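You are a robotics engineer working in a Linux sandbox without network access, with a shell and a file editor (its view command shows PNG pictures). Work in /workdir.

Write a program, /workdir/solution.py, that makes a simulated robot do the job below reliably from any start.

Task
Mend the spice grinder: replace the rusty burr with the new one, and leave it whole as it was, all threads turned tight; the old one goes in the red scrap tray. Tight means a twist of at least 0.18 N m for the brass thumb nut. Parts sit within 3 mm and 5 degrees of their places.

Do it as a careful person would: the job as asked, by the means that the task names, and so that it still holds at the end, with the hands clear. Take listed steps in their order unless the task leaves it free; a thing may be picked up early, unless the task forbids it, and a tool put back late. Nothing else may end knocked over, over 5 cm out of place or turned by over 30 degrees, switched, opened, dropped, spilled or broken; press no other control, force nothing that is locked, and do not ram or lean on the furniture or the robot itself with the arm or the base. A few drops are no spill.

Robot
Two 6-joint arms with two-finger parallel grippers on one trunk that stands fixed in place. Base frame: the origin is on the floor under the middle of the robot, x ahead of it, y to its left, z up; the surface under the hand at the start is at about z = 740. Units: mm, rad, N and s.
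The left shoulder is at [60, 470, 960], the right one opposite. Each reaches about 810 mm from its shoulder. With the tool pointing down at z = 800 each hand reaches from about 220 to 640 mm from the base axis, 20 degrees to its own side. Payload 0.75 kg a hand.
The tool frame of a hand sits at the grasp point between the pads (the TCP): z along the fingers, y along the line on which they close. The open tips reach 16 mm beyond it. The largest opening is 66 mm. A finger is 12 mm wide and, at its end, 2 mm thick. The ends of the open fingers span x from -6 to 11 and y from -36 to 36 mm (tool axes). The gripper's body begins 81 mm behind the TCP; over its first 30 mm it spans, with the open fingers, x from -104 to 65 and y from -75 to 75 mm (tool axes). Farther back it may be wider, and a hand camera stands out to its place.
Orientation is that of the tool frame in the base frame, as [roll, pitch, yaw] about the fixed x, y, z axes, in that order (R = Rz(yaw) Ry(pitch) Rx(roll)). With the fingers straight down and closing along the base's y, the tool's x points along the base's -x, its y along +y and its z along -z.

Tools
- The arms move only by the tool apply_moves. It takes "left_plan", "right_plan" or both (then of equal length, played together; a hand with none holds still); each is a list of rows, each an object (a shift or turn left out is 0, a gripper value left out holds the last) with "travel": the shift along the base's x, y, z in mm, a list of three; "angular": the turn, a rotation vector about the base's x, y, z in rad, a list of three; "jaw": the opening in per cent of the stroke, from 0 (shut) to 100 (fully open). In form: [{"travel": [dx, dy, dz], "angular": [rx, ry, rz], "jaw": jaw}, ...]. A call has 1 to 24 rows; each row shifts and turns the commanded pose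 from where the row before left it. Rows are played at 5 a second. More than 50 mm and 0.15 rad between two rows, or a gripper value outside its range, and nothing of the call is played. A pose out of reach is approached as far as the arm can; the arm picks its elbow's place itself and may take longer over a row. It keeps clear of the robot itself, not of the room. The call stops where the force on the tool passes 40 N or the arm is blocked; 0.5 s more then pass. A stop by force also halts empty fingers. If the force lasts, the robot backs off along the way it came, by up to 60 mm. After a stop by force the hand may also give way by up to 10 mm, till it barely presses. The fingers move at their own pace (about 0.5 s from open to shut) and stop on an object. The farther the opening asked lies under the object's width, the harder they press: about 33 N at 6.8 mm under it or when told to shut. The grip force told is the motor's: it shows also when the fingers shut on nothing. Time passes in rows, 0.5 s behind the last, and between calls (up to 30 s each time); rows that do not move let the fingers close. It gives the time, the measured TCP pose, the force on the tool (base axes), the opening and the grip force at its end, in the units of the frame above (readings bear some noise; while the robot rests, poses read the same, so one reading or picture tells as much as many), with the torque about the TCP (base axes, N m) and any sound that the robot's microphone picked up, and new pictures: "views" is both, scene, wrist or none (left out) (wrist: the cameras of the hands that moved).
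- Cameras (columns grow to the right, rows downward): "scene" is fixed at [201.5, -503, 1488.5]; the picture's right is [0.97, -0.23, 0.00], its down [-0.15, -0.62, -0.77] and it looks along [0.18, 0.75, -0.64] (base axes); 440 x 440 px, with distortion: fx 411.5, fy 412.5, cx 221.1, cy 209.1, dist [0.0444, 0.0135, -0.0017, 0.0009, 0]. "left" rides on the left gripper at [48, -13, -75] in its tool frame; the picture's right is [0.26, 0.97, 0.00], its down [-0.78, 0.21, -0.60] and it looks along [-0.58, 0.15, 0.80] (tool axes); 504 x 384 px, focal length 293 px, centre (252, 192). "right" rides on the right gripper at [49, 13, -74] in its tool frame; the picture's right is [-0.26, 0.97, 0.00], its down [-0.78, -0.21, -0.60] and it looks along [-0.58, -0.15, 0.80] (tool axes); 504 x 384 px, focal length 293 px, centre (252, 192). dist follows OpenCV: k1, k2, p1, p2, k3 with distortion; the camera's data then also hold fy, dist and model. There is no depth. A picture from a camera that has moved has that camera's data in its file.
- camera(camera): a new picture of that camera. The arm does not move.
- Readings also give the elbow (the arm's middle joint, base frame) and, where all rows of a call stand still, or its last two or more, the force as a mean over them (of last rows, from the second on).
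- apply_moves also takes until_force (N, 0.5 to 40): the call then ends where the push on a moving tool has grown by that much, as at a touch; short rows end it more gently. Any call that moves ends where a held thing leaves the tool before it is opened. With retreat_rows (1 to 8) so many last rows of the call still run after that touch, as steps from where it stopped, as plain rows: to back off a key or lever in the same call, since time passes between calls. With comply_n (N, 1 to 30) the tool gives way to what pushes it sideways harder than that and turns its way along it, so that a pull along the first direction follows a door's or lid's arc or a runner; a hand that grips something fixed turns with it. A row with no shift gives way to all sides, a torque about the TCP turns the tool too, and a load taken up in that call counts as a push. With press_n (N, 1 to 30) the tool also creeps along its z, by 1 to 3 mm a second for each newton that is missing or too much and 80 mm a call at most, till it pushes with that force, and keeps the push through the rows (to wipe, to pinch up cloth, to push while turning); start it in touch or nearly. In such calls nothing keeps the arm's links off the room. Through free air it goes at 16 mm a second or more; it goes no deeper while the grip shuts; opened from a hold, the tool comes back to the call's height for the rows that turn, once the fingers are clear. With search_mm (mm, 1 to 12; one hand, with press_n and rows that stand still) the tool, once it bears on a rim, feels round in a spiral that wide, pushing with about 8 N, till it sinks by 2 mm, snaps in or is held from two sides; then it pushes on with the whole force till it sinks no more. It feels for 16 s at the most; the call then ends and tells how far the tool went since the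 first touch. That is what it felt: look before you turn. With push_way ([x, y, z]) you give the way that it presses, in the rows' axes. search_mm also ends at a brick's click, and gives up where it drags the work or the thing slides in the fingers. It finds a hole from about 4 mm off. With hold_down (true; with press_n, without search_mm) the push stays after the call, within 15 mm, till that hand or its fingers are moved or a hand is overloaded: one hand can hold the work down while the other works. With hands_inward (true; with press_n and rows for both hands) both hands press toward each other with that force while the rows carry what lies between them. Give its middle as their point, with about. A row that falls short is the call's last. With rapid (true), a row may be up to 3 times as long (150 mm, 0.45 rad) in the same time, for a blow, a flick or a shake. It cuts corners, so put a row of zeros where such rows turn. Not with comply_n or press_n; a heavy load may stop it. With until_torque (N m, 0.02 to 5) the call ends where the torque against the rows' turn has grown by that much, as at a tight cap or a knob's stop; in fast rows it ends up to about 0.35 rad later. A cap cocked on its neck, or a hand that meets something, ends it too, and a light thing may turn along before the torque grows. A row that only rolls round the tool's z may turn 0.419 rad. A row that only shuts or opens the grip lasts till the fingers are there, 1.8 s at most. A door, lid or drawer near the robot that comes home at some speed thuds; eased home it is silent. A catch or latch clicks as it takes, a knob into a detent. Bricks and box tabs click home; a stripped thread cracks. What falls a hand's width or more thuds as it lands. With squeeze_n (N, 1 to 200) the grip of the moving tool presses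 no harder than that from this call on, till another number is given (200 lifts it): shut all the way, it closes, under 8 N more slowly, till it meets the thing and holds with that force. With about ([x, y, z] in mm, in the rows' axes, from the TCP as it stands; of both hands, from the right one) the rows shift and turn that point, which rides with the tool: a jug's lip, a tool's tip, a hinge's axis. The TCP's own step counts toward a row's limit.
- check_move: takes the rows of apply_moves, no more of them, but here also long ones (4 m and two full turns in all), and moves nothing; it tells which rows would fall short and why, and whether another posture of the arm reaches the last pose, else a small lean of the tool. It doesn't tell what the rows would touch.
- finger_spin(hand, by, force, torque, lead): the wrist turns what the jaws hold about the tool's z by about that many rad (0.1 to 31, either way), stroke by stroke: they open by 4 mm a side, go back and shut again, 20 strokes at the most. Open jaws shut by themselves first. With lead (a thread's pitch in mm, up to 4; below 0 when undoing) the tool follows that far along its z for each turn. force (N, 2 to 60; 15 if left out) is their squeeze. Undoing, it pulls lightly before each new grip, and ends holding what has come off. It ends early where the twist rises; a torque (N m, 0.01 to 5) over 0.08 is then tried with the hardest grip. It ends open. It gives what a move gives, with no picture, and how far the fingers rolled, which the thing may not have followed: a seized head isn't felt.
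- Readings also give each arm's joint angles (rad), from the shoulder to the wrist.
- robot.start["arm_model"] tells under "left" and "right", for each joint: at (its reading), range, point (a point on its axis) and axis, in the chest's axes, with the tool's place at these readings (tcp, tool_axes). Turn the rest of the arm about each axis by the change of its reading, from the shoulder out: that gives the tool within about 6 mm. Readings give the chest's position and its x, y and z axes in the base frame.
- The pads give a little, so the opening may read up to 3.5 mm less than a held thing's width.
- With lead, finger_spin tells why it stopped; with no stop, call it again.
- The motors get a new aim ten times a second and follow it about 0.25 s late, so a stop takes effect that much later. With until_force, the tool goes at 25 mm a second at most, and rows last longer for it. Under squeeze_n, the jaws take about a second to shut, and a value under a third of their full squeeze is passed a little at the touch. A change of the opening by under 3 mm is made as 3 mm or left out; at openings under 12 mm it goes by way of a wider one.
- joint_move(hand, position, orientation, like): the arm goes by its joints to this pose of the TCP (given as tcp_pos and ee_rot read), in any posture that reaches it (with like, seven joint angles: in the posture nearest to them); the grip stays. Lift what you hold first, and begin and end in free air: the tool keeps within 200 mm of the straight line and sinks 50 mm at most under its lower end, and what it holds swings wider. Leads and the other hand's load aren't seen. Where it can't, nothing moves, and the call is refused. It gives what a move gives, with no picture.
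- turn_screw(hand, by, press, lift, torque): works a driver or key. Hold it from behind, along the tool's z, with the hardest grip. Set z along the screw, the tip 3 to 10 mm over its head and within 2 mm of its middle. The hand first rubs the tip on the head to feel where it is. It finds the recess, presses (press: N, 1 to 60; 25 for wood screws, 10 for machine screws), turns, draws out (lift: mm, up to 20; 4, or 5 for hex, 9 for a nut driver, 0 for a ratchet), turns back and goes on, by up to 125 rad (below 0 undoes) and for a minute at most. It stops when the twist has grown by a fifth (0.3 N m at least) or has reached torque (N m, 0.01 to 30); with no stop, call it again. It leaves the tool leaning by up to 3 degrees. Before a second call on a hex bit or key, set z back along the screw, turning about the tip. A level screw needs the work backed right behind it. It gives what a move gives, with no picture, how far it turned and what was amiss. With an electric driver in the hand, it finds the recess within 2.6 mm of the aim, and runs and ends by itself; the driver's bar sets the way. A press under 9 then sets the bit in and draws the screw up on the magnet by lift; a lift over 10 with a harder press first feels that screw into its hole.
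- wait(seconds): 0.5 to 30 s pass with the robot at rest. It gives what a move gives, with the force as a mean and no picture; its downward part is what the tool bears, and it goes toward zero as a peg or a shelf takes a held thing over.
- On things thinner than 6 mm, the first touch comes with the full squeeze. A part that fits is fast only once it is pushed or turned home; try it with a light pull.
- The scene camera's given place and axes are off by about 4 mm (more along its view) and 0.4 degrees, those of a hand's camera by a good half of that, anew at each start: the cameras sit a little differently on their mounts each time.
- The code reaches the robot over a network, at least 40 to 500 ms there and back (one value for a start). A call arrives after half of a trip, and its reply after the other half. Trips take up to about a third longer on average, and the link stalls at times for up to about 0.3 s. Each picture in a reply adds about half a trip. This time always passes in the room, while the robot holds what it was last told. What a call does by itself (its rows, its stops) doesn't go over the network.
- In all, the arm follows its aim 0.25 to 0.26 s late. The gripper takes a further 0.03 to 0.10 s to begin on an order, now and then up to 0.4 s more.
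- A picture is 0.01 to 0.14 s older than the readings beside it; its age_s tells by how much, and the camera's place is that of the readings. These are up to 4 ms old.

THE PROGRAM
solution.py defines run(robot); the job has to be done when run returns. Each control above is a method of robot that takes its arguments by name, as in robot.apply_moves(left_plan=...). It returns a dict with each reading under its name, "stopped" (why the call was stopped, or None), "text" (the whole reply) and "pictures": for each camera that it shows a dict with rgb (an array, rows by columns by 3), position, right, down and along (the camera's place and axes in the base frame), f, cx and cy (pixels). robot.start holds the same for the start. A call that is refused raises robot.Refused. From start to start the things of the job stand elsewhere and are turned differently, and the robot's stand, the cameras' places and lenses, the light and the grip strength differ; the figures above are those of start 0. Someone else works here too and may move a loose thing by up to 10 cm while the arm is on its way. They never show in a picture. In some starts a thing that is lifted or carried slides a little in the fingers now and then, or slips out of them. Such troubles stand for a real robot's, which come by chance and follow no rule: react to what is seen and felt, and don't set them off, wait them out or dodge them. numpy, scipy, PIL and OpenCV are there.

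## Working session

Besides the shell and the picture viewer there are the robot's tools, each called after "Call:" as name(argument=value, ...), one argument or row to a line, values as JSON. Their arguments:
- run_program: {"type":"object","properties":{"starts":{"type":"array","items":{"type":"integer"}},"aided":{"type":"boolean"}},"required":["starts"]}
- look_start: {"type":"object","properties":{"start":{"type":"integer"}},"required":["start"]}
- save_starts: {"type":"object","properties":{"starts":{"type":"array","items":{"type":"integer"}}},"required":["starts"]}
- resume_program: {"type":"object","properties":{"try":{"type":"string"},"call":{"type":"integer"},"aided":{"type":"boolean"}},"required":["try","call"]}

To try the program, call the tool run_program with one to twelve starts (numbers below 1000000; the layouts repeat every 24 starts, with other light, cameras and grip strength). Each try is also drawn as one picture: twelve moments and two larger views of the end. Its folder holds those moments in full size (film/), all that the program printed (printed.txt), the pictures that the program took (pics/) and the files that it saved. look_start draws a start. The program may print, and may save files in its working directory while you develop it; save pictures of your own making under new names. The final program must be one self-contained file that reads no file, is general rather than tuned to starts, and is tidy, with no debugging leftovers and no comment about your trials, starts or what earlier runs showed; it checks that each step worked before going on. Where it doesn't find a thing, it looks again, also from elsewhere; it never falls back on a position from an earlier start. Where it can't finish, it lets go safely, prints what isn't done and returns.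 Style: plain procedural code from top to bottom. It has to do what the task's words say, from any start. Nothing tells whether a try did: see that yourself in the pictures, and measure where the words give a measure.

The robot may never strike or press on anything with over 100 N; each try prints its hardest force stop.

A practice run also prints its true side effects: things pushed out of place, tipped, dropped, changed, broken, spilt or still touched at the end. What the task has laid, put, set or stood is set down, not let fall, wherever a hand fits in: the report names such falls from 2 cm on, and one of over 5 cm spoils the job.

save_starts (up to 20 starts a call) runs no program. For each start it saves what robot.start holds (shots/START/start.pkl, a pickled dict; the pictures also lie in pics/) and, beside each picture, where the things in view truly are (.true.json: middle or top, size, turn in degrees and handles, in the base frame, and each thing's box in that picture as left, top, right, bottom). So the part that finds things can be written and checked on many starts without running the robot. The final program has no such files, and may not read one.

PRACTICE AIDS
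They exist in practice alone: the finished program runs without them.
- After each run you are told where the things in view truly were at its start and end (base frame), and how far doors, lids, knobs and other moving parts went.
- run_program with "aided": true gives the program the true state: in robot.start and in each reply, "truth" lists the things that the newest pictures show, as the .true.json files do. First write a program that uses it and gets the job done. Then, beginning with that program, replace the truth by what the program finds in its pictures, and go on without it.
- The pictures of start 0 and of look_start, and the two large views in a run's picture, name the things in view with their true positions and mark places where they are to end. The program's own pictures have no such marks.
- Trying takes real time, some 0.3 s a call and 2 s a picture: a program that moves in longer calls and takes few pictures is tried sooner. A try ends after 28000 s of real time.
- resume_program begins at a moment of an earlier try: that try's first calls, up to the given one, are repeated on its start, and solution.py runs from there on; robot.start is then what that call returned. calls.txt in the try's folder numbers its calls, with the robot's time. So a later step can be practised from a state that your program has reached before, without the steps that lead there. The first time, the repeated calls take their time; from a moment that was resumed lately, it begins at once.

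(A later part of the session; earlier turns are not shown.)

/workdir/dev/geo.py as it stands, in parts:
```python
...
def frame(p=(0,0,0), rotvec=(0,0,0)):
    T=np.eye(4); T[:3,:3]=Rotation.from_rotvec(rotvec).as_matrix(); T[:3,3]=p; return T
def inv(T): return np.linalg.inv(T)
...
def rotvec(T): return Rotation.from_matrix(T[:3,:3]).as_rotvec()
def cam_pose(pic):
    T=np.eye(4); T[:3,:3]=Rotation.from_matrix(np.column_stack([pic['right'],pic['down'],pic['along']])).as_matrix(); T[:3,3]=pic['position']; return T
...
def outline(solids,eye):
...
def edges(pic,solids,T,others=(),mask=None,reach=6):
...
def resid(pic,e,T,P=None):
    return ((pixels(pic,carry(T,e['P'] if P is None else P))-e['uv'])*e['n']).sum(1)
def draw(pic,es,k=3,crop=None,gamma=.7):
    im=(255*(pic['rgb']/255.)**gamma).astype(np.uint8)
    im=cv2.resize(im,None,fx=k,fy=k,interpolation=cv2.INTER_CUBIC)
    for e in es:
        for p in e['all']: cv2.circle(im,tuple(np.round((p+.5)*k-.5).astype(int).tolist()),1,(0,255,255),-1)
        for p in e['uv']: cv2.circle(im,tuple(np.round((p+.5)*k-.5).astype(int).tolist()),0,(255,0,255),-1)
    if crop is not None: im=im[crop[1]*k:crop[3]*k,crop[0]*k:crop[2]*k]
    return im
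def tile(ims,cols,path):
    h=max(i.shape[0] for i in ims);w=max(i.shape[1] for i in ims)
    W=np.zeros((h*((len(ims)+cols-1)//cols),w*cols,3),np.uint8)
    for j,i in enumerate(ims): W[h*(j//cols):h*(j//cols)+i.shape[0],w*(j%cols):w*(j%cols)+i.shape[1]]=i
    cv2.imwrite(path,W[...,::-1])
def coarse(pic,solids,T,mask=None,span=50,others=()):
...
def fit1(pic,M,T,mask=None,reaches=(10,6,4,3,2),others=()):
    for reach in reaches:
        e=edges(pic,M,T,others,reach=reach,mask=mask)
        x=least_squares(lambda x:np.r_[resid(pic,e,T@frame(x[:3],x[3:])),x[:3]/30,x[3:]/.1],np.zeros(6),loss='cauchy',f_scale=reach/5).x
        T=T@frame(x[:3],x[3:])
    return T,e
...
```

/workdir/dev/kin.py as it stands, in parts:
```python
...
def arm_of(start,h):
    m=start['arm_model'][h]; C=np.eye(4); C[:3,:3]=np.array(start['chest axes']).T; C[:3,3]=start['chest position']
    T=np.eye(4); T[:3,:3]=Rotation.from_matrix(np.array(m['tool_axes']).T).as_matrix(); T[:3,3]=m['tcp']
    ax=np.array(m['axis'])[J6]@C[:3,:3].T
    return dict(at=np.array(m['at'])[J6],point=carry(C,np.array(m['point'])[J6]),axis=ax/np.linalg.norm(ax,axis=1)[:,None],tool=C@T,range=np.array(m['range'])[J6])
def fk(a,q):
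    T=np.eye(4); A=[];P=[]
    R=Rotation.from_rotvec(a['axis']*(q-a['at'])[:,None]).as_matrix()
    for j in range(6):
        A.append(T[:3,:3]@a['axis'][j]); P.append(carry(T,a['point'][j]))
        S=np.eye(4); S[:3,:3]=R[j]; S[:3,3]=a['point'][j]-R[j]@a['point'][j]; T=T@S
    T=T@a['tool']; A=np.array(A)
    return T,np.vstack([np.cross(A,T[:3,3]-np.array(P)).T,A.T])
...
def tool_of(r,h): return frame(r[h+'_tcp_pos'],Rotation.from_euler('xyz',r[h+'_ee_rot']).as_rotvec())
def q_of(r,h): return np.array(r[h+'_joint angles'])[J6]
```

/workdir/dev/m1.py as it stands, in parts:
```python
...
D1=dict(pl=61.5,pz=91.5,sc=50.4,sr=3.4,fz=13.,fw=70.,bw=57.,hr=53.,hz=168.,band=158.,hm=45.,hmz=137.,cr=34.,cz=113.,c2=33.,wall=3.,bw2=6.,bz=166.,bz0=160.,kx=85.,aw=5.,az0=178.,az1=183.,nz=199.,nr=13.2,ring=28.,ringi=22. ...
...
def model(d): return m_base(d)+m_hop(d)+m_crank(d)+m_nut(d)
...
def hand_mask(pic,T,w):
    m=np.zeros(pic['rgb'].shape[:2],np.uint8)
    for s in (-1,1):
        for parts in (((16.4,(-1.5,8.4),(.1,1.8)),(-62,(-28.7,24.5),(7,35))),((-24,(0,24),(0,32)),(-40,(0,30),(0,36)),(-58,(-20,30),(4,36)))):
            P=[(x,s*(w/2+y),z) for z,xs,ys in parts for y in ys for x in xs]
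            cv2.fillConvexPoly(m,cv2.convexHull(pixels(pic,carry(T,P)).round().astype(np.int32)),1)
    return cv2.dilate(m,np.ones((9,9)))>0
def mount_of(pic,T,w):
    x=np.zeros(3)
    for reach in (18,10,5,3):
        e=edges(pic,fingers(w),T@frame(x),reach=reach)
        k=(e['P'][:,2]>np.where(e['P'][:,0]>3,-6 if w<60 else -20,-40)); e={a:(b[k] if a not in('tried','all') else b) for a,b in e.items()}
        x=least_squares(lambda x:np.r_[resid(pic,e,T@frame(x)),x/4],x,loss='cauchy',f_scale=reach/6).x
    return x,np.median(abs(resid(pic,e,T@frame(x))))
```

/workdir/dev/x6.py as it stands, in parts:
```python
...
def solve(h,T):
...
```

```bash
cd /workdir/dev; cat > t9.py <<'E'
import pickle,sys
from kin import *; from m1 import *
np.set_printoptions(precision=1,suppress=True,linewidth=170)
M=model(D1); OUT={}
for s in (0,10,38):
    D=pickle.load(open(f'../runs/013_start{s}/log.pkl','rb')); G=D['G']; ims=[]
    for h in ('left','right'):
        L=[r for r in D['log'] if r['hand']==h]; a=arm_of(D['start'],h); ms=[]
        for r in L[:6]:
            pic=r['pictures'][h]; ms.append(mount_of(pic,inv(cam_pose(pic))@tool_of(r,h),r[h+'_width'])[0])
        m=np.median(ms,0); print(s,h,'mount',m,np.std(ms,0)); fix=np.eye(4); V=[]
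        for r in L:
            pic=r['pictures'][h]; F=tool_of(r,h); Tc=inv(cam_pose(pic))@F@frame(m); mask=hand_mask(pic,Tc,66)
            T,sc=coarse(pic,M,Tc@inv(F)@G,mask); T,e=fit1(pic,M,T,mask); fix=inv(F)@G@inv(T)@Tc
            print('  ',len(e['P']),e['tried'],np.median(abs(resid(pic,e,T))).round(2),np.degrees(q_of(r,h)),F[:3,3],'fix',fix[:3,3],np.degrees(rotvec(fix)),'world',np.degrees(F[:3,:3]@rotvec(fix)))
            V.append(dict(pic=pic,F=F,Tc=Tc,q=q_of(r,h),e=e,T=T,mask=mask)); ims.append(draw(pic,[e],1))
        OUT[s,h]=dict(V=V,kin=a,G=G,m=m)
    tile(ims[::2],5,f'/tmp/v{s}.png')
pickle.dump(OUT,open('cal.pkl','wb'))
E
time python3 t9.py
```

```text
0 left mount [ 3.  -0.1 -0.4] [0.2 0.2 0.1]
   225 310 0.23 [   9.9   25.3   68.     6.1   94.1 -127.5] [505.6 370.6 991.5] fix [ 6.3 -6.4 -4.9] [-1.6 -2.8 -2.2] world [-2.7  1.2  2.6]
   363 447 0.26 [  37.2   21.5   60.6    7.7  102.8 -122.8] [ 398.6  180.  1061.3] fix [-0.  -4.8 -4.3] [-1.3 -2.3 -1.8] world [-1.7  1.9  2. ]
   227 306 0.27 [  21.2    4.8   83.    -0.1   92.8 -112.1] [ 416.   331.9 1066. ] fix [ 4.3 -6.  -4.8] [-0.4 -2.9 -2.3] world [-2.4  1.6  2.3]
   238 317 0.19 [  13.9   18.    67.3   -0.4   94.3 -108.5] [ 496.7  363.1 1052.1] fix [ 7.  -4.7 -4.3] [-0.3 -2.8 -2.2] world [-2.6  1.3  2.2]
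   221 319 0.25 [  12.7   18.1   68.3   29.7  102.3 -103.7] [ 445.7  283.8 1073.6] fix [  1.5  -1.6 -10.3] [-0.7 -2.9 -1.6] world [-2.4  1.6  1.7]
   438 547 0.3 [  47.4   25.2   56.    -6.5   97.7 -103.7] [ 402.6  130.7 1054.1] fix [ 1.4 -3.7 -2.1] [ 0.2 -2.1 -1.9] world [-1.1  1.8  1.9]
   274 339 0.29 [ 20.2  -4.   93.5  -1.   90.7 -80.8] [ 378.1  356.5 1066.3] fix [ 6.1 -3.4 -4.6] [ 1.3 -2.6 -2.3] world [-2.3  1.7  2.3]
   346 437 0.34 [ 33.3   1.6  90.8  -0.1  87.6 -70.5] [ 366.9  268.2 1045.5] fix [ 3.6 -2.2 -4.3] [ 1.7 -2.  -2.4] world [-1.6  2.1  2.4]
   281 357 0.39 [ 31.1   1.2  98.1  17.3  66.7 -54. ] [ 384.2  211.1 1024.6] fix [ 1.3  0.2 -4.7] [ 1.4 -1.2 -3.4] world [-1.7  2.3  2.6]
   408 463 0.34 [ 47.8  27.8  49.1   0.5 102.9 -53.1] [ 384.5  108.8 1065.9] fix [ 4.2  0.4 -2.6] [ 2.  -1.5 -1.8] world [-1.1  2.3  1.8]
   357 420 0.36 [ 48.1  28.2  56.1  -0.1  95.  -51.9] [ 391.3  101.8 1026.3] fix [ 3.5  0.3 -2.1] [ 2.  -1.3 -2.1] world [-0.9  2.3  2.1]
   487 519 0.47 [ 51.7  17.1  67.5  -0.2  96.5 -49.5] [ 333.7  125.1 1057.8] fix [ 3.1 -0.1 -2. ] [ 2.4 -1.2 -1.9] world [-0.7  2.5  1.9]
   456 499 0.32 [ 54.5  18.6  63.5  -0.7  97.6 -29.5] [ 323.6  104.7 1067.4] fix [ 3.5  1.  -2. ] [ 2.6 -0.4 -1.9] world [-0.7  2.5  1.9]
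   193 259 0.47 [ 38.  -16.  123.4   9.2  41.4 -17.5] [ 334.5  229.  1005.6] fix [ 0.9  4.  -3.8] [ 1.1  0.7 -3.3] world [-1.2  2.5  2.2]
   299 403 0.38 [47.6  4.  93.4 -1.9 67.6  5.7] [ 354.3  156.8 1023.3] fix [ 3.6  0.  -2.7] [ 1.   1.4 -5.2] world [-0.8  2.6  4.7]
   395 430 0.3 [54.7 29.2 53.6 -1.4 98.  70.4] [ 348.6   70.  1030.2] fix [-2.6  3.2 -1.6] [-0.1  2.7 -2. ] world [-0.7  2.5  2.1]
   335 367 0.28 [ 52.3  33.1  47.1  -0.4 100.   86.9] [ 372.2   68.4 1030.1] fix [-3.6  2.2 -1.7] [-0.8  2.4 -1.7] world [-0.7  2.4  1.7]
   361 432 0.24 [57.8 18.7 68.5  6.3 93.4 88.4] [ 281.4   77.4 1041.3] fix [-2.6  1.9 -3.6] [-0.7  2.9 -2.2] world [-0.6  2.9  2.2]
   434 488 0.29 [65.5 29.6 50.1  0.5 99.8 88.8] [ 264.4   17.2 1045.5] fix [-5.   2.4 -3.6] [-0.7  3.1 -2. ] world [-0.6  3.2  1.9]
   230 263 0.33 [58.4  4.2 83.9 -0.3 92.1 91.3] [ 260.4  146.5 1065.2] fix [-1.1  1.8 -3. ] [-1.4  2.8 -2.4] world [-0.4  3.1  2.4]
   351 441 0.34 [66.7 23.6 68.9 -0.1 87.5 94.3] [248.1  34.4 998.8] fix [-2.9  2.  -3.3] [-1.   3.  -2.6] world [-0.5  3.1  2.6]
   367 403 0.29 [ 55.3  23.3  65.1  -0.1  92.  111.6] [ 328.7   81.9 1020.6] fix [-4.4  1.4 -1.7] [-1.8  2.3 -2. ] world [-0.9  2.8  2. ]
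   43 50 0.27 [ 22.7  32.2  94.1  -0.2  52.8 -87.6] [480.2 294.9 804.7] fix [-16.1   8.2   2. ] [ 1.1  0.1 -2.1] world [0.4 1.  2.1]
   30 54 0.23 [ 44.8   4.6 141.9  -0.3  32.9  -5.2] [238.6 293.3 804.4] fix [-29.3  40.9  40.5] [ 9.1 -5.4  9.3] world [-9.9  3.4 -9.4]
0 right mount [ 4.4 -0.6  0.7] [0.1 0.2 0.2]
   258 348 0.45 [ 31.7  16.6  75.   40.3  92.2 -92.5] [ 358.4 -133.6 1070.3] fix [ 6.8  1.2 -0.2] [-1.7  3.4  1.4] world [-4.  -0.1  0.1]
   283 398 0.41 [ 42.2  23.1  68.9   0.3  88.2 -90.2] [ 409.1 -152.6 1002.6] fix [ 5.  -0.1 -4.5] [-1.   3.8  1.3] world [-3.5 -1.8 -1.3]
   286 412 0.31 [ 40.3  23.1  71.8  11.9  84.  -80.6] [ 395.9 -130.7  992.1] fix [ 4.8 -2.1 -2.4] [-0.6  3.9  0.6] world [-3.8 -1.4 -0.5]
   101 117 0.17 [ 25.3  38.6  51.9  38.4  78.6 -76.9] [ 524.5 -115.3 1001.1] fix [ 0.4  2.4 -3.7] [0.3 4.3 1.4] world [-4.4  0.1 -1.3]
   261 332 0.25 [ 44.7   8.1  78.8   0.6  93.3 -71. ] [ 342.9 -187.  1065.2] fix [ 8.8 -1.1 -4.8] [0.4 3.5 1.1] world [-3.  -1.8 -1.1]
   275 360 0.32 [ 48.9   6.8  88.5  -0.3  84.9 -60. ] [ 319.1 -174.7 1022.7] fix [ 7.6 -1.4 -4.6] [1.  3.5 0.8] world [-3.  -2.  -0.8]
   244 309 0.27 [ 41.1  -7.6 101.7  -0.2  85.7 -59.3] [ 300.9 -260.7 1044. ] fix [15.  -2.7 -2.9] [1.3 2.8 0.5] world [-2.5 -1.8 -0.5]
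   259 326 0.35 [ 47.5  -7.7 104.1  -0.2  82.9 -51.7] [ 276.3 -235.  1031.9] fix [14.2 -1.5 -3.1] [1.7 2.7 0.4] world [-2.4 -2.1 -0.5]
   329 391 0.24 [ 63.1  15.6  72.   -0.8 102.   -2.7] [ 245.6 -110.9 1049. ] fix [-0.7 -6.8 -4.8] [2.9 1.8 1.3] world [-2.9 -2.1 -0.8]
   371 446 0.2 [64.8 28.8 56.9 -0.5 94.9  9.3] [ 271.9  -23.9 1016.9] fix [-2.  -3.8 -1.4] [3.  0.9 1.1] world [-2.4 -2.  -1.1]
10 left mount [-1.3  0.5  0.7] [0.2 0.2 0.2]
   425 499 0.42 [  26.9   22.8   61.9   -0.2   97.6 -140.6] [ 472.   261.8 1041.9] fix [-0.5 -0.2 -3.4] [ 0.6  0.5 -3.8] world [ 0.8 -0.4  3.7]
   260 321 0.3 [   0.9   17.7   69.7   -0.4   93.6 -122.1] [ 504.1  465.1 1041.4] fix [ 7.1 -2.8  2. ] [-0.1 -0.9 -4. ] world [-0.7  0.4  4. ]
   255 326 0.28 [  -0.6   15.5   70.9   27.   108.3 -116.2] [ 445.8  388.1 1079.7] fix [ 3.6 -0.4 -4.2] [ 0.4 -0.1 -3.7] world [1. 2. 3.]
   245 306 0.32 [ -34.1  -19.8  127.9   38.4   81.7 -109.4] [ 310.3  490.8 1013.4] fix [  9.    1.3 -10.3] [ 0.2 -0.1 -3.5] world [-1.1  2.1  2.6]
   266 323 0.38 [  1.   -8.5  98.5   0.4  90.4 -99.5] [ 372.8  463.  1065.6] fix [ 7.2 -0.4 -6.6] [ 0.4  0.3 -3.7] world [0.4 0.4 3.7]
   287 348 0.33 [ -5.4 -23.7 119.6  -0.4  83.9 -80. ] [ 292.   493.2 1027.9] fix [10.  -1.7 -6.3] [ 0.1  0.3 -4.1] world [0.2 0.2 4.1]
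   316 374 0.44 [  4.3  -6.6 104.4  -0.1  82.2 -79. ] [ 381.4  446.1 1024.6] fix [ 6.5 -0.2 -6. ] [ 0.1  0.4 -4. ] world [0.4 0.1 4. ]
   342 452 0.36 [ 19.2   4.4  89.8  -5.2  87.1 -79.4] [ 422.3  362.5 1034.1] fix [ 3.9  0.6 -3.6] [ 0.   0.3 -3.8] world [ 0.2 -0.4  3.8]
   297 359 0.29 [ 12.2   9.4  79.9  19.5  83.8 -71.6] [ 467.7  314.  1062.5] fix [ 2.3  0.9 -3.4] [ 0.1  0.  -3.8] world [-0.1  1.4  3.5]
   370 460 0.47 [ 13.1  -6.5 106.1  21.5  71.9 -71.6] [ 387.7  321.8 1029.9] fix [-0.6  1.7 -4.2] [ 0.3  0.9 -3.5] world [0.5 1.8 3.1]
   333 402 0.37 [  4.7 -20.5 123.1   0.5  76.8 -66.9] [304.3 448.3 996.2] fix [ 7.9 -0.5 -5.4] [ 0.1  0.3 -4. ] world [0.2 0.3 4. ]
   463 521 0.47 [ 38.6  11.3  75.8  -0.1  93.8 -62.5] [ 383.4  212.  1058.3] fix [ 0.9  1.1 -2. ] [ 0.2  0.3 -3.7] world [0.4 0.1 3.7]
   449 512 0.45 [ 41.3   1.3  87.3  -0.3  91.4 -60.2] [ 336.   228.8 1066.2] fix [ 1.4  0.3 -3.9] [ 0.3  0.2 -3.8] world [0.3 0.2 3.8]
   430 482 0.38 [ 45.2   2.2  86.8  -0.4  91.1 -38.8] [ 322.3  208.1 1063.3] fix [ 0.8  1.  -4.7] [ 0.3  0.3 -3.9] world [0.3 0.4 3.9]
   349 395 0.33 [ 36.   -7.5 107.    1.1  65.5  -7.6] [ 355.   250.9 1022.7] fix [ 0.7  0.3 -3.7] [-0.3  0.1 -3.9] world [-0.5  0.6  3.8]
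   253 330 0.37 [ 33.9 -17.  117.1  -0.1  79.6  -4.2] [ 280.9  322.4 1011.8] fix [ 2.8  2.1 -5.8] [-0.   0.6 -3.7] world [0.4 0.4 3.7]
   345 468 0.33 [ 49.9   0.9 100.7  -3.8  62.8  11.9] [ 334.3  162.4 1007. ] fix [ 0.5  0.6 -2.6] [-0.  -0.1 -3.6] world [-0.8  0.5  3.4]
   372 453 0.33 [42.8 25.3 64.  -0.4 90.7 19. ] [ 414.4  143.4 1009.3] fix [ 0.   0.8 -2.7] [-0.1  0.1 -4. ] world [ 0.1 -0.   4. ]
   388 461 0.32 [43.4 16.1 75.2 -1.3 89.5 79. ] [ 381.3  172.7 1025.6] fix [-1.2  0.2 -2.6] [-0.3  0.1 -3.9] world [0.1 0.2 3.9]
   312 436 0.32 [ 55.7  19.5  74.2  -0.5  86.  103.6] [ 319.    94.2 1003.4] fix [-0.9  0.1 -4.5] [-0.2  0.5 -3.9] world [-0.3  0.5  3.9]
   275 373 0.38 [ 62.2  29.   60.4  -0.5  90.7 116. ] [293.7  31.8 996.5] fix [ 2.   2.1 -6. ] [ 0.1  0.4 -3.5] world [-0.4  0.1  3.5]
   377 445 0.4 [ 27.5  20.4  68.   -1.   91.9 159.5] [ 468.7  260.9 1029.3] fix [-1.2 -0.8 -3.2] [ 0.3 -0.1 -3.9] world [ 0.3 -0.3  3.9]
   49 50 0.21 [   8.9   36.3   86.2   -0.2   56.8 -101.4] [535.5 396.  805.6] fix [-15.6   3.5   4.6] [-0.5  1.8 -3.8] world [ 1.5 -1.1  3.8]
   36 62 0.27 [ 17.5   4.7 142.2  -0.4  32.4 -32.3] [298.8 395.5 802.8] fix [ 1.3 10.2 10.5] [ 1.9 -3.5  0.3] world [-3.9 -0.8 -0.4]
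10 right mount [ 0.7  0.5 -1. ] [0.2 0.2 0.3]
   217 253 0.37 [ 25.4  36.9  36.4  28.  100.  -69.2] [ 500.5 -158.6 1074.1] fix [  4.8  -2.5 -11.6] [-0.9 -0.7 -0.7] world [0.6 0.6 1. ]
   256 301 0.31 [ 47.1  27.4  51.    0.1 102.3 -63.2] [ 388.3 -116.4 1059.5] fix [ 5.2  5.7 -5.9] [-0.6 -0.6 -0.2] world [0.3 0.7 0.2]
   264 309 0.38 [ 44.6  33.4  47.4  -0.4  98.7 -58.8] [ 425.7 -111.1 1025.5] fix [ 7.6  4.1 -5.6] [-0.6 -0.6 -0.3] world [0.5 0.7 0.3]
   282 341 0.31 [ 52.5  19.7  71.9  -0.3  89.  -49. ] [ 338.2 -110.2 1014.2] fix [ 2.7  1.2 -7.5] [-1.4  0.1 -0.3] world [-0.3  1.4  0.3]
   250 299 0.24 [ 52.5   6.9  84.5  -0.3  88.5 -48. ] [ 301.5 -156.7 1044.1] fix [ 1.5  1.1 -9.6] [-1.6  0.3 -0.2] world [-0.6  1.5  0.2]
   260 304 0.37 [ 48.7  36.9  40.7   0.1 102.1 -46.7] [ 404.4  -78.  1028.7] fix [ 5.6  3.4 -5.6] [-0.8 -0.4 -0.3] world [0.3 0.8 0.3]
   233 276 0.2 [ 57.9   3.8  86.3  -0.2  90.4 -29.7] [ 261.2 -150.2 1055.1] fix [ 1.2  4.1 -9.4] [-1.4  0.6  0.1] world [-0.6  1.4 -0.1]
   249 298 0.21 [ 58.9  28.1  47.6  -0.7 103.8 -13.1] [ 313.1  -54.6 1071.2] fix [-0.5  1.7 -7.2] [-1.1  1.1 -0.2] world [-0.7  1.4  0.2]
   317 369 0.38 [ 73.3  22.3  76.5 -11.8  62.5  30.2] [247.   27.4 983.5] fix [-1.5 -0.6 -7. ] [-0.5  1.9  0.2] world [-1.   1.7  0. ]
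   247 300 0.44 [ 78.6  16.9  80.8 -28.6  59.6  54.9] [ 243.9   24.7 1026.8] fix [ 1.6 -2.2 -5.6] [-0.2  1.1  0.5] world [-0.2  1.1 -0.3]
38 left mount [1.4 0.4 2.3] [0.3 0.3 0.1]
   413 454 0.3 [  20.4   18.6   68.4    0.2   95.4 -147.3] [ 475.3  314.8 1041.3] fix [ 0.6  1.7 -1.1] [1.1 2.1 1. ] world [ 1.5 -1.8 -1.1]
   304 352 0.28 [  -6.2   16.7   69.8   -0.7   93.4 -129.1] [ 500.1  520.  1048.6] fix [ 0.9 -0.4 -6.5] [0.4 2.8 0.9] world [ 2.6 -1.2 -0.9]
   257 317 0.21 [  -7.6   17.    69.7   25.1  111.8 -122.8] [ 446.9  442.2 1075.1] fix [ 1.6 -0.4  0.9] [0.  1.9 0.2] world [ 1.6 -1.  -0.2]
   247 280 0.38 [ -43.3  -13.   122.2   36.2   86.4 -117.1] [ 310.1  544.  1010.9] fix [19.7 -2.8 -6.5] [0.1 0.5 0.7] world [ 0.6 -0.1 -0.6]
   247 293 0.32 [  -8.7   -7.8   98.     0.5   90.5 -109.2] [ 372.5  515.8 1064.6] fix [ 1.3 -0.1 -6.8] [-0.1  2.8  0.9] world [ 2.7 -0.6 -0.9]
   257 295 0.32 [-18.6 -21.5 117.9  -0.5  83.2 -93. ] [ 291.6  549.4 1028. ] fix [10.1 -1.1 -5.9] [-1.1  1.9  1.3] world [ 2.1 -0.6 -1.3]
   318 352 0.42 [ -4.8  -6.2 103.9  -0.1  82.6 -88.9] [ 382.   497.4 1025. ] fix [ 6.9  0.3 -5. ] [-1.1  1.7  1.3] world [ 1.8 -0.9 -1.3]
   364 448 0.44 [ 10.9   1.8  92.8  -5.1  85.6 -87.5] [ 424.  418. 1035.] fix [ 1.8  0.3 -1.4] [-1.3  1.5  1. ] world [ 1.3 -1.4 -1.2]
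   323 416 0.31 [  4.5  -7.6 107.2  21.4  75.9 -79.9] [ 386.7  373.4 1029.2] fix [ 2.8 -0.6 -2. ] [-1.1  1.6  1.2] world [ 1.8 -1.2 -0.7]
   355 424 0.31 [  3.9   6.8  83.9  21.5  85.1 -79.1] [ 463.4  369.2 1061.9] fix [ 0.2  0.4 -0.4] [-1.3  1.8  1.1] world [ 2.  -1.4 -0.5]
   289 322 0.29 [ -8.3 -19.  122.    0.1  76.6 -79.4] [310.2 506.1 995.9] fix [ 9.3 -0.  -4.2] [-1.3  1.4  1.4] world [ 1.8 -0.8 -1.4]
   405 473 0.26 [ 32.7   4.3  85.3  -0.3  90.7 -68.6] [ 381.1  265.1 1057.2] fix [-1.   1.3 -1.1] [-1.4  1.2  1. ] world [ 0.9 -1.7 -1. ]
   467 509 0.3 [ 19.5  21.3  63.5  -0.1  95.4 -68.6] [ 496.2  316.  1045. ] fix [-2.7  1.3 -1.8] [-1.7  1.8  1. ] world [ 1.9 -1.6 -1. ]
   435 505 0.27 [ 32.3   7.3  88.2  -0.3  84.4 -66.8] [ 395.4  258.7 1021.5] fix [-1.2  1.1 -0.8] [-1.5  1.2  1.1] world [ 1.  -1.7 -1.1]
   374 415 0.23 [ 34.4  -5.6  94.8  -0.1  90.6 -66.5] [ 333.   283.  1068.9] fix [-0.5  1.5 -2.3] [-1.3  1.2  1.1] world [ 0.9 -1.5 -1.1]
   306 389 0.36 [ -0.6 -27.8 132.9  29.4  56.4 -63.4] [ 332.5  391.  1006.4] fix [ 2.4  0.4 -3.6] [-1.3  1.4  1.6] world [ 2.3 -0.6 -0.7]
   389 446 0.26 [ 43.3  14.2  70.1  -0.3  96.3 -22.8] [ 371.9  177.1 1066.2] fix [-3.4  0.1 -1.5] [-1.6 -0.   0.8] world [ 0.6 -1.5 -0.9]
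   363 458 0.22 [ 26.8 -12.7 111.6   4.2  66.6 -17.3] [ 356.   305.2 1026.5] fix [-0.5  0.5 -2.4] [-1.5 -0.2  1.7] world [ 1.2 -1.4 -1.3]
   328 402 0.38 [ 22.8 -22.5 122.   -0.1  79.7 -15.9] [ 280.1  377.8 1010.5] fix [ 2.7  1.1 -5.4] [-1.9 -0.   1.4] world [ 1.5 -1.2 -1.4]
   424 512 0.3 [33.8 24.9 68.3 -0.6 87.  29.6] [459.4 205.2 989.8] fix [-1.  -2.4 -0.4] [-1.1 -1.5  1. ] world [ 1.  -1.6 -1. ]
   398 493 0.29 [ 31.1  40.5  32.9  -1.4 108.2 121.6] [ 509.8  204.5 1035.6] fix [ 3.1 -0.6 -1.4] [ 1.9 -0.8  0.8] world [ 0.8 -1.8 -0.9]
   358 392 0.25 [ 39.8  35.1  37.6  -1.  108.7 160.5] [ 448.6  150.7 1061.1] fix [ 2.3  1.2 -1.4] [1.6 0.8 0.9] world [ 0.1 -1.8 -0.9]
   71 81 0.18 [  3.9  10.4 133.   -0.3  35.8 -46.5] [354.1 450.6 803.9] fix [  2.8 -12.7 -15.4] [-2.5  3.3 -0.2] world [4.2 0.2 0.3]
38 right mount [ 5.9  2.7 -2.2] [1.3 1.5 3.3]
   188 227 0.26 [ 27.2  23.8  68.9  30.6  80.2 -75.7] [ 459.6 -151.4 1025.4] fix [ 0.   2.1 -8. ] [0.1 1.3 0.2] world [-1.3 -0.2 -0.2]
   183 223 0.18 [ 32.1  11.   89.9  34.   67.8 -76.6] [ 390.9 -140.7 1021.5] fix [ 1.5  2.3 -7.8] [0.  1.1 0.1] world [-1.1 -0.1 -0.1]
   154 192 0.25 [ 35.1   1.8 102.7  28.1  63.5 -71.7] [ 343.9 -167.1 1007.7] fix [ 7.2  5.3 -4. ] [ 0.6  0.3 -0.1] world [-0.2 -0.6 -0.2]
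   208 244 0.23 [ 38.6  24.6  54.9   7.9  97.6 -68. ] [ 420.8 -146.7 1064.6] fix [ -1.3   1.8 -10.6] [-0.   1.7  0.4] world [-1.6 -0.4 -0.4]
   219 256 0.17 [ 37.9  35.9  39.4  22.6  95.  -64.6] [ 442.   -75.3 1062.7] fix [ 1.   1.9 -5.6] [0.2 1.  0.3] world [-0.9 -0.3 -0.4]
   198 243 0.23 [ 53.2  25.6  52.6  -0.4 101.7 -41.8] [ 347.2  -88.9 1066.7] fix [ 5.6  4.  -5.1] [0.6 0.4 0.4] world [-0.4 -0.6 -0.4]
   255 333 0.33 [ 52.   34.2  51.5   1.9  88.7 -24.4] [384.8 -43.  997.8] fix [ 3.6  1.6 -4.3] [0.8 0.5 0.2] world [-0.7 -0.7 -0.3]
   218 273 0.27 [63.4 14.  70.6 -0.9 95.3  6.5] [ 254.9  -87.  1065.2] fix [11.   1.4 -3.3] [ 0.5 -0.6  0.4] world [ 0.2 -0.7 -0.4]
   228 282 0.29 [63.5 13.7 70.1 -0.1 97.1  6.6] [ 249.5  -90.7 1070.6] fix [12.1  3.  -2.5] [ 0.5 -0.6  0.6] world [ 0.2 -0.8 -0.6]
   192 244 0.42 [ 80.9  24.8  62.5 -35.3  76.8  66.3] [ 255.6   38.  1065.4] fix [ 4.   5.4 -7. ] [ 0.8 -0.8  0.7] world [ 0.1 -0.9 -1. ]
real	0m23.552s
user	0m23.227s
sys	0m0.338s
```

```bash
cd /workdir/dev; cat > t10.py <<'E'
import pickle,sys
from kin import *; from m1 import *
np.set_printoptions(precision=1,suppress=True,linewidth=170)
M=model(D1); OUT=pickle.load(open('cal.pkl','rb'))
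def levers(a,q):
    # horizontal reach of elbow, wrist, tcp from shoulder (radial), for gravity terms
    T,J=fk(a,q); return -J[2]/500   # vertical load at TCP -> joint torque
def pose(a,v,x,mode):
    q=v['q']; dq=x[:6].copy()
    if 'g' in mode: dq=dq+x[12:18]*levers(a,q)
    F0=fk(a,q)[0]; F=fk(a,q+dq)[0]@inv(F0)@v['F']
    if 't' in mode: F=F@frame(x[18:21]*100)
    if 'b' in mode: F=frame(x[21:24]*100)@F
    return F
for key,D in OUT.items():
  a=D['kin']; V=[v for v in D['V'] if len(v['e']['P'])>100]
  for mode in ('','g','b','gb','gbt'):
    def TT(v,x): return frame(rotvec=x[6:9])@v['Tc']@inv(pose(a,v,x,mode))@D['G']@frame([x[9]*100,x[10]*100,0],[0,0,x[11]])
    sig=np.r_[[.05]*6,[.004]*3,.005,.005,.005,[.03]*6,[.03]*6]
    f=lambda x:np.concatenate([resid(v['pic'],v['e'],TT(v,x))[::3]*.3 for v in V]+[x/sig])
    x=least_squares(f,np.zeros(24),loss='soft_l1',x_scale=sig).x
    r=np.array([np.median(abs(resid(v['pic'],v['e'],TT(v,x)))) for v in V])
    print(key,mode,'med px',r.mean().round(2),'max',r.max().round(2),'dq',np.degrees(x[:6]),'cam',np.degrees(x[6:9]),'G',x[9:11]*100,'g',np.degrees(x[12:18]),'t',x[18:]*100)
  E=np.array([np.r_[(inv(v['F'])@pose(a,v,x,mode))[:3,3]] for v in D['V']]); print('    tcp err',E.mean(0),abs(E).max(0)); print('    ',np.round(r*10).astype(int))
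E
time python3 t10.py
```

```text
(0, 'left')  med px 0.53 max 0.77 dq [-1.5 -0.4  0.4  2.6  0.7  1.1] cam [-0.   0.  -0.2] G [-0.1 -1.2] g [0. 0. 0. 0. 0. 0.] t [0. 0. 0. 0. 0. 0.]
(0, 'left') g med px 0.53 max 0.84 dq [-1.5  0.2 -0.4  2.7  0.9  1.1] cam [-0.   0.1 -0.2] G [-0.1 -0.4] g [-0.  -0.5  0.6 -0.1 -0.1 -0. ] t [0. 0. 0. 0. 0. 0.]
(0, 'left') b med px 0.51 max 0.73 dq [-1.5 -0.2  0.6  2.6  0.4  1.1] cam [-0.   0.1 -0.2] G [-0. -0.] g [ 0.  0. -0. -0. -0.  0.] t [-0.  -0.  -0.   0.4 -0.8  3.5]
(0, 'left') gb med px 0.5 max 0.75 dq [-1.5  0.5  0.1  2.6  0.5  1.1] cam [-0.   0.1 -0.2] G [-0. -0.] g [-0.  -0.5  0.4 -0.  -0.   0. ] t [-0.   0.   0.   0.1 -0.1  3.8]
(0, 'left') gbt med px 0.5 max 0.72 dq [-1.5  0.4  0.1  2.7  0.5  0.9] cam [-0.2 -0.1 -0.1] G [-0. -0.] g [-0.  -0.3  0.3 -0.6 -0.6  0. ] t [-0.8 -0.4 -2.4  0.2 -0.2  1.7]
    tcp err [-0.1 -0.3 -2.6] [5.  3.8 8. ]
     [4 5 7 5 4 5 7 7 6 5 5 5 4 6 5 4 4 3 4 7 6 4]
(0, 'right')  med px 0.78 max 1.67 dq [ 0.7 -0.4  0.3 -2.8  0.2  2.2] cam [-0.7 -0.1 -0. ] G [0.7 0.1] g [0. 0. 0. 0. 0. 0.] t [0. 0. 0. 0. 0. 0.]
(0, 'right') g med px 0.75 max 1.35 dq [ 0.7  0.2 -0.2 -2.8  0.4  2.1] cam [-0.6 -0.1 -0. ] G [0.2 0. ] g [-0.  -0.3  0.   0.1 -1.6  0. ] t [0. 0. 0. 0. 0. 0.]
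(0, 'right') b med px 0.69 max 1.42 dq [ 0.9  0.1  0.6 -2.9 -0.1  2.2] cam [-0.7 -0.1 -0. ] G [ 0.1 -0. ] g [ 0. -0. -0.  0. -0.  0.] t [-0.  -0.   0.   2.   0.9  6.2]
(0, 'right') gb med px 0.66 max 1.29 dq [ 0.9  0.4  0.3 -2.9 -0.   2.1] cam [-0.6 -0.1 -0. ] G [ 0. -0.] g [-0.  -0.1  0.   0.  -1.6  0. ] t [ 0.   0.  -0.   1.6  0.6  6.4]
(0, 'right') gbt med px 0.63 max 1.16 dq [ 0.8  0.3  0.3 -2.9  0.2  2.1] cam [-0.4  0.   0. ] G [ 0.1 -0. ] g [ 0.  -0.1  0.1 -0.1 -1.8  0. ] t [1.6 2.2 0.  3.4 1.9 5.5]
    tcp err [ 4.5 -1.2 -1.5] [6.1 4.2 3.3]
     [ 6  6  6 12  5  6  6  7  3  6]
(10, 'left')  med px 0.65 max 1.11 dq [ 0.  -0.1 -0.3 -0.3  0.2  3.9] cam [-0. -0.  0.] G [0.1 1.5] g [0. 0. 0. 0. 0. 0.] t [0. 0. 0. 0. 0. 0.]
(10, 'left') g med px 0.64 max 0.96 dq [-0.1  1.  -1.  -0.2  0.5  3.9] cam [-0.1 -0.  -0. ] G [0.1 2.6] g [ 0.  -0.8  0.1  0.7  1.   0. ] t [0. 0. 0. 0. 0. 0.]
(10, 'left') b med px 0.65 max 1.07 dq [-0.   0.2 -0.1 -0.4 -0.2  4. ] cam [-0.1 -0.   0. ] G [-0.  0.] g [ 0. -0. -0. -0.  0. -0.] t [ 0.  -0.  -0.  -2.1  0.5  3.1]
(10, 'left') gb med px 0.62 max 0.99 dq [-0.1  1.4 -0.8 -0.2  0.2  3.9] cam [-0.1 -0.   0. ] G [0.  0.1] g [-0.  -1.   0.2  0.6  0.8  0. ] t [-0.   0.   0.  -3.   1.4  3.4]
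(10, 'left') gbt med px 0.62 max 0.99 dq [-0.   1.2 -0.9 -0.2  0.1  3.9] cam [-0.2  0.   0. ] G [0.  0.1] g [-0.  -0.8  0.5  0.9  0.5  0. ] t [-0.8  0.2  0.1 -2.6  1.6  4.2]
    tcp err [ 0.1  0.4 -3.2] [2.  1.5 4.7]
     [ 4  6  5 10  7  8  8  6  4  7  9  6  6  6  5  8  4  5  4  6  7  5]
(10, 'right')  med px 0.56 max 0.8 dq [-0.4 -0.5 -0.1  1.   0.5 -0.7] cam [-0.6 -0.   0. ] G [-0.3  0.1] g [0. 0. 0. 0. 0. 0.] t [0. 0. 0. 0. 0. 0.]
(10, 'right') g med px 0.52 max 0.77 dq [-0.4 -1.3  0.4  1.   0.3 -0.6] cam [-0.6 -0.1 -0. ] G [-0.1  0. ] g [ 0.   0.5 -0.   0.  -0.2 -0. ] t [0. 0. 0. 0. 0. 0.]
(10, 'right') b med px 0.47 max 0.72 dq [-0.4  0.  -0.1  1.   0.2 -0.6] cam [-0.5 -0.  -0. ] G [-0.1  0. ] g [ 0. -0.  0. -0.  0. -0.] t [ 0.   0.  -0.  -1.9 -2.1  5.4]
(10, 'right') gb med px 0.47 max 0.71 dq [-0.4  0.1 -0.2  0.9  0.2 -0.6] cam [-0.4 -0.1 -0. ] G [-0.1  0. ] g [-0.  -0.1  0.1  0.1  0.3  0. ] t [ 0.   0.   0.  -1.9 -2.2  5.7]
(10, 'right') gbt med px 0.47 max 0.72 dq [-0.5  0.2  0.2  1.   0.2 -0.7] cam [-0.3 -0.  -0. ] G [-0.  0.] g [ 0.  -0.1 -0.3 -0.1  0.4  0. ] t [ 0.9  1.5 -2.  -1.1 -1.6  4. ]
    tcp err [ 2.6  1.8 -5.6] [3.8 3.1 7.9]
     [5 4 6 5 4 4 3 3 7 5]
(38, 'left')  med px 0.59 max 1.38 dq [ 0.6 -0.2  0.3 -1.5 -1.3 -0.5] cam [-0.1 -0.  -0.1] G [0.2 2.1] g [0. 0. 0. 0. 0. 0.] t [0. 0. 0. 0. 0. 0.]
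(38, 'left') g med px 0.55 max 1.11 dq [ 0.6  0.2 -0.8 -1.5 -1.1 -0.5] cam [-0.1  0.  -0.1] G [0.2 2.8] g [ 0.  -0.2  1.2  0.2 -0.6  0. ] t [0. 0. 0. 0. 0. 0.]
(38, 'left') b med px 0.55 max 1.15 dq [ 0.7  0.1  0.6 -1.6 -1.7 -0.4] cam [-0.1 -0.  -0. ] G [0.  0.1] g [ 0. -0.  0.  0. -0. -0.] t [ 0.   0.   0.  -2.5  0.7  4.7]
(38, 'left') gb med px 0.52 max 1.07 dq [ 0.6  0.9 -0.4 -1.5 -1.6 -0.4] cam [-0.1  0.  -0.1] G [0.  0.1] g [ 0.  -0.5  0.9 -0.  -0.3 -0. ] t [-0.  -0.  -0.  -3.7  1.   5.3]
(38, 'left') gbt med px 0.52 max 1.08 dq [ 0.6  0.9 -0.4 -1.5 -1.6 -0.5] cam [-0.1 -0.  -0. ] G [0.  0.1] g [-0.  -0.5  0.9 -0.  -0.4 -0. ] t [-0.1 -0.2 -0.2 -3.6  1.   5.2]
    tcp err [ 1.2  0.9 -1.3] [5.3 2.2 2.6]
     [ 4  4  3 11  6  7  6  5  6  6  7  3  5  3  4  6  3  4  7  6  4  4]
(38, 'right')  med px 0.55 max 0.69 dq [ 0.1 -0.5  0.3 -0.6 -0.2  0.1] cam [-0.4 -0.   0. ] G [-0.5  0.2] g [0. 0. 0. 0. 0. 0.] t [0. 0. 0. 0. 0. 0.]
(38, 'right') g med px 0.49 max 0.71 dq [ 0.1 -2.2  1.5 -0.5 -0.6  0.2] cam [-0.6 -0.   0. ] G [-0.1  0.1] g [-0.   1.  -0.4 -0.3 -0.1  0. ] t [0. 0. 0. 0. 0. 0.]
(38, 'right') b med px 0.45 max 0.65 dq [ 0.1  0.1  0.1 -0.6 -0.5  0.2] cam [-0.3  0.   0. ] G [-0.1  0. ] g [ 0. -0. -0. -0. -0.  0.] t [-0.   0.   0.  -2.6 -4.1  5.7]
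(38, 'right') gb med px 0.45 max 0.64 dq [ 0.1 -0.6  0.6 -0.6 -0.6  0.2] cam [-0.4  0.   0. ] G [-0.1  0. ] g [ 0.   0.4 -0.1 -0.1 -0.1  0. ] t [-0.  -0.   0.  -2.  -2.7  5.1]
(38, 'right') gbt med px 0.44 max 0.62 dq [ 0.  -0.5  0.8 -0.6 -0.4  0.2] cam [-0.1  0.   0. ] G [-0.  0.] g [-0.   0.2 -0.4 -0.5 -0.4  0. ] t [ 2.3  1.7 -2.  -1.1 -1.3  2.6]
    tcp err [ 3.9  1.8 -4.5] [4.9 3.4 5.1]
     [5 4 4 3 3 4 6 5 6 5]
real	0m38.237s
user	1m1.914s
sys	0m0.145s
```

```bash
cd /workdir/dev
cat > t11.py <<'E'
import pickle,sys
from kin import *; from m1 import *
np.set_printoptions(precision=1,suppress=True,linewidth=170)
OUT=pickle.load(open('cal.pkl','rb'))
d=dict(D1); keys=['pl','pz','sc','sr','fz','bw','hr','band','hm','cr','wall','bw2','kx','aw','az0','az1','nz','nr','ring','ringi','ringz','boss','hub','end','hz','bz']; D0=dict(d)
sig=np.r_[[.05]*6,[.005]*3,.4,.4,.1,[.7,.7,.7]]
def TT(D,v,x):
    a=D['kin']; F=fk(a,v['q']+x[:6])[0]@inv(fk(a,v['q'])[0])@v['F']
    return v['Tc']@frame(x[12:15],x[6:9])@inv(F)@D['G']@frame([x[9],x[10],0],[0,0,x[11]])
for D in OUT.values():
    D['V']=[v for v in D['V'] if len(v['e']['P'])>100]
    D['x']=least_squares(lambda x:np.concatenate([resid(v['pic'],v['e'],TT(D,v,x))[::4]*.3 for v in D['V']]+[x/sig]),np.zeros(15),loss='soft_l1',x_scale=sig).x
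for it in range(5):
    M=model(d); K=len(keys)+1; N=K+15*len(OUT); H=np.zeros((N,N)); g=np.zeros(N); tot=[]
    H[:K,:K]=np.eye(K)/1.; g[:K-1]=[(d[k]-D0[k])/1. for k in keys]
    for i,D in enumerate(OUT.values()):
        sl=np.r_[np.arange(K),K+15*i+np.arange(15)]; x=D['x']; H[sl[K:],sl[K:]]+=1/sig**2; g[sl[K:]]+=x/sig**2
        for v in D['V']:
            T=TT(D,v,x); e=v['e']=edges(v['pic'],M,T,mask=v['mask'],reach=3); eye=inv(T)[:3,3]; r0=resid(v['pic'],e,T); tot+=list(r0)
            J=np.array([(resid(v['pic'],e,T,outline(model({**d,k:d[k]+.01}),eye)[0][e['idx']])-r0)/.01 for k in keys]+[e['sign']]+[(resid(v['pic'],e,TT(D,v,x+dx))-r0)/1e-5 for dx in np.eye(15)*1e-5]).T
            w=.5/np.sqrt(1+(r0/.7)**2); J*=w[:,None]; H[np.ix_(sl,sl)]+=J.T@J; g[sl]+=J.T@(r0*w)
    dx=-np.linalg.solve(H,g)*1.3
    for k,x in zip(keys,dx): d[k]+=x
    for i,D in enumerate(OUT.values()): D['x']=D['x']+dx[K+15*i:K+15*i+15]
    print({k:round(float(d[k]),1) for k in keys},'bias',dx[K-1],np.median(np.abs(tot)))
for k,D in OUT.items(): x=D['x']; print(k,np.degrees(x[:9]),x[9:11],np.degrees(x[11]).round(1),x[12:],D['m'])
pickle.dump((OUT,d),open('cal2.pkl','wb'))
V=OUT[10,'left']['V']; tile([draw(v['pic'],[v['e']],2) for v in (V[0],V[12],V[17],V[21])],2,'/tmp/a.png')
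E
time python3 t11.py
```

```text
{'pl': 61.5, 'pz': 91.2, 'sc': 50.3, 'sr': 3.2, 'fz': 14.3, 'bw': 57.1, 'hr': 52.9, 'band': 151.3, 'hm': 43.4, 'cr': 34.1, 'wall': 2.8, 'bw2': 5.7, 'kx': 84.8, 'aw': 5.8, 'az0': 178.7, 'az1': 179.6, 'nz': 198.6, 'nr': 13.4, 'ring': 28.0, 'ringi': 22.8, 'ringz': 111.0, 'boss': 11.5, 'hub': 11.4, 'end': 9.0, 'hz': 167.5, 'bz': 167.3} bias -0.32500705109538663 0.5954293912597515
{'pl': 61.5, 'pz': 91.1, 'sc': 50.3, 'sr': 3.1, 'fz': 14.3, 'bw': 57.0, 'hr': 52.9, 'band': 151.1, 'hm': 43.3, 'cr': 34.0, 'wall': 2.8, 'bw2': 5.7, 'kx': 84.8, 'aw': 5.7, 'az0': 178.6, 'az1': 178.7, 'nz': 198.0, 'nr': 13.4, 'ring': 27.8, 'ringi': 22.9, 'ringz': 111.0, 'boss': 11.5, 'hub': 11.6, 'end': 9.1, 'hz': 167.2, 'bz': 167.1} bias -0.34697454408747047 0.5943461849498148
{'pl': 61.4, 'pz': 91.1, 'sc': 50.3, 'sr': 3.1, 'fz': 14.2, 'bw': 57.0, 'hr': 52.9, 'band': 151.0, 'hm': 43.3, 'cr': 34.0, 'wall': 2.8, 'bw2': 5.7, 'kx': 84.8, 'aw': 5.7, 'az0': 178.5, 'az1': 179.7, 'nz': 197.7, 'nr': 13.5, 'ring': 27.7, 'ringi': 22.9, 'ringz': 111.0, 'boss': 11.5, 'hub': 11.5, 'end': 9.1, 'hz': 167.1, 'bz': 167.2} bias -0.344886691503243 0.603494944323478
{'pl': 61.4, 'pz': 91.1, 'sc': 50.3, 'sr': 3.0, 'fz': 14.2, 'bw': 57.0, 'hr': 52.9, 'band': 150.9, 'hm': 43.3, 'cr': 34.0, 'wall': 2.8, 'bw2': 5.7, 'kx': 84.9, 'aw': 5.7, 'az0': 178.7, 'az1': 178.7, 'nz': 197.6, 'nr': 13.5, 'ring': 27.6, 'ringi': 22.9, 'ringz': 111.1, 'boss': 11.5, 'hub': 11.6, 'end': 9.2, 'hz': 167.1, 'bz': 167.0} bias -0.346671261467045 0.6163154604438359
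{'pl': 61.4, 'pz': 91.1, 'sc': 50.3, 'sr': 3.0, 'fz': 14.3, 'bw': 57.0, 'hr': 52.9, 'band': 150.9, 'hm': 43.3, 'cr': 34.0, 'wall': 2.7, 'bw2': 5.7, 'kx': 84.9, 'aw': 5.6, 'az0': 178.6, 'az1': 182.1, 'nz': 197.5, 'nr': 13.5, 'ring': 27.6, 'ringi': 22.9, 'ringz': 111.1, 'boss': 11.5, 'hub': 11.6, 'end': 9.2, 'hz': 167.1, 'bz': 167.4} bias -0.34945540838290134 0.6123770525171137
(0, 'left') [-1.5 -0.3  0.5  2.7  0.5  0.9  0.2 -0.   0. ] [-0.2 -1.3] 0.1 [0.1 0.4 0.3] [ 3.  -0.1 -0.4]
(0, 'right') [ 0.8  0.   0.3 -2.8  0.1  2.4  0.2 -0.4 -0. ] [0.6 0.2] -0.8 [ 0.3 -0.2 -0.2] [ 4.4 -0.6  0.7]
(10, 'left') [ 0.   0.1 -0.2 -0.2  0.2  3.9 -0.1 -0.1  0. ] [0.2 0.6] 0.1 [ 0.4 -0.3  0.7] [-1.3  0.5  0.7]
(10, 'right') [-0.4 -0.2 -0.   0.9  0.4 -0.7  0.2 -0.2  0. ] [-0.1  0. ] 0.2 [-0.2 -0.3  0.1] [ 0.7  0.5 -1. ]
(38, 'left') [ 0.7 -0.1  0.4 -1.5 -1.3 -0.5  0.1  0.  -0. ] [0.5 1.3] -0.1 [-0.2  0.2  0.4] [1.4 0.4 2.3]
(38, 'right') [ 0.2  0.  -0.1 -0.6 -0.1  0.2  0.  -0.2 -0. ] [-0.2  0.1] 0.3 [-0.4 -0.5  0.3] [ 5.9  2.7 -2.2]
real	1m7.653s
user	1m52.504s
sys	0m0.294s
```

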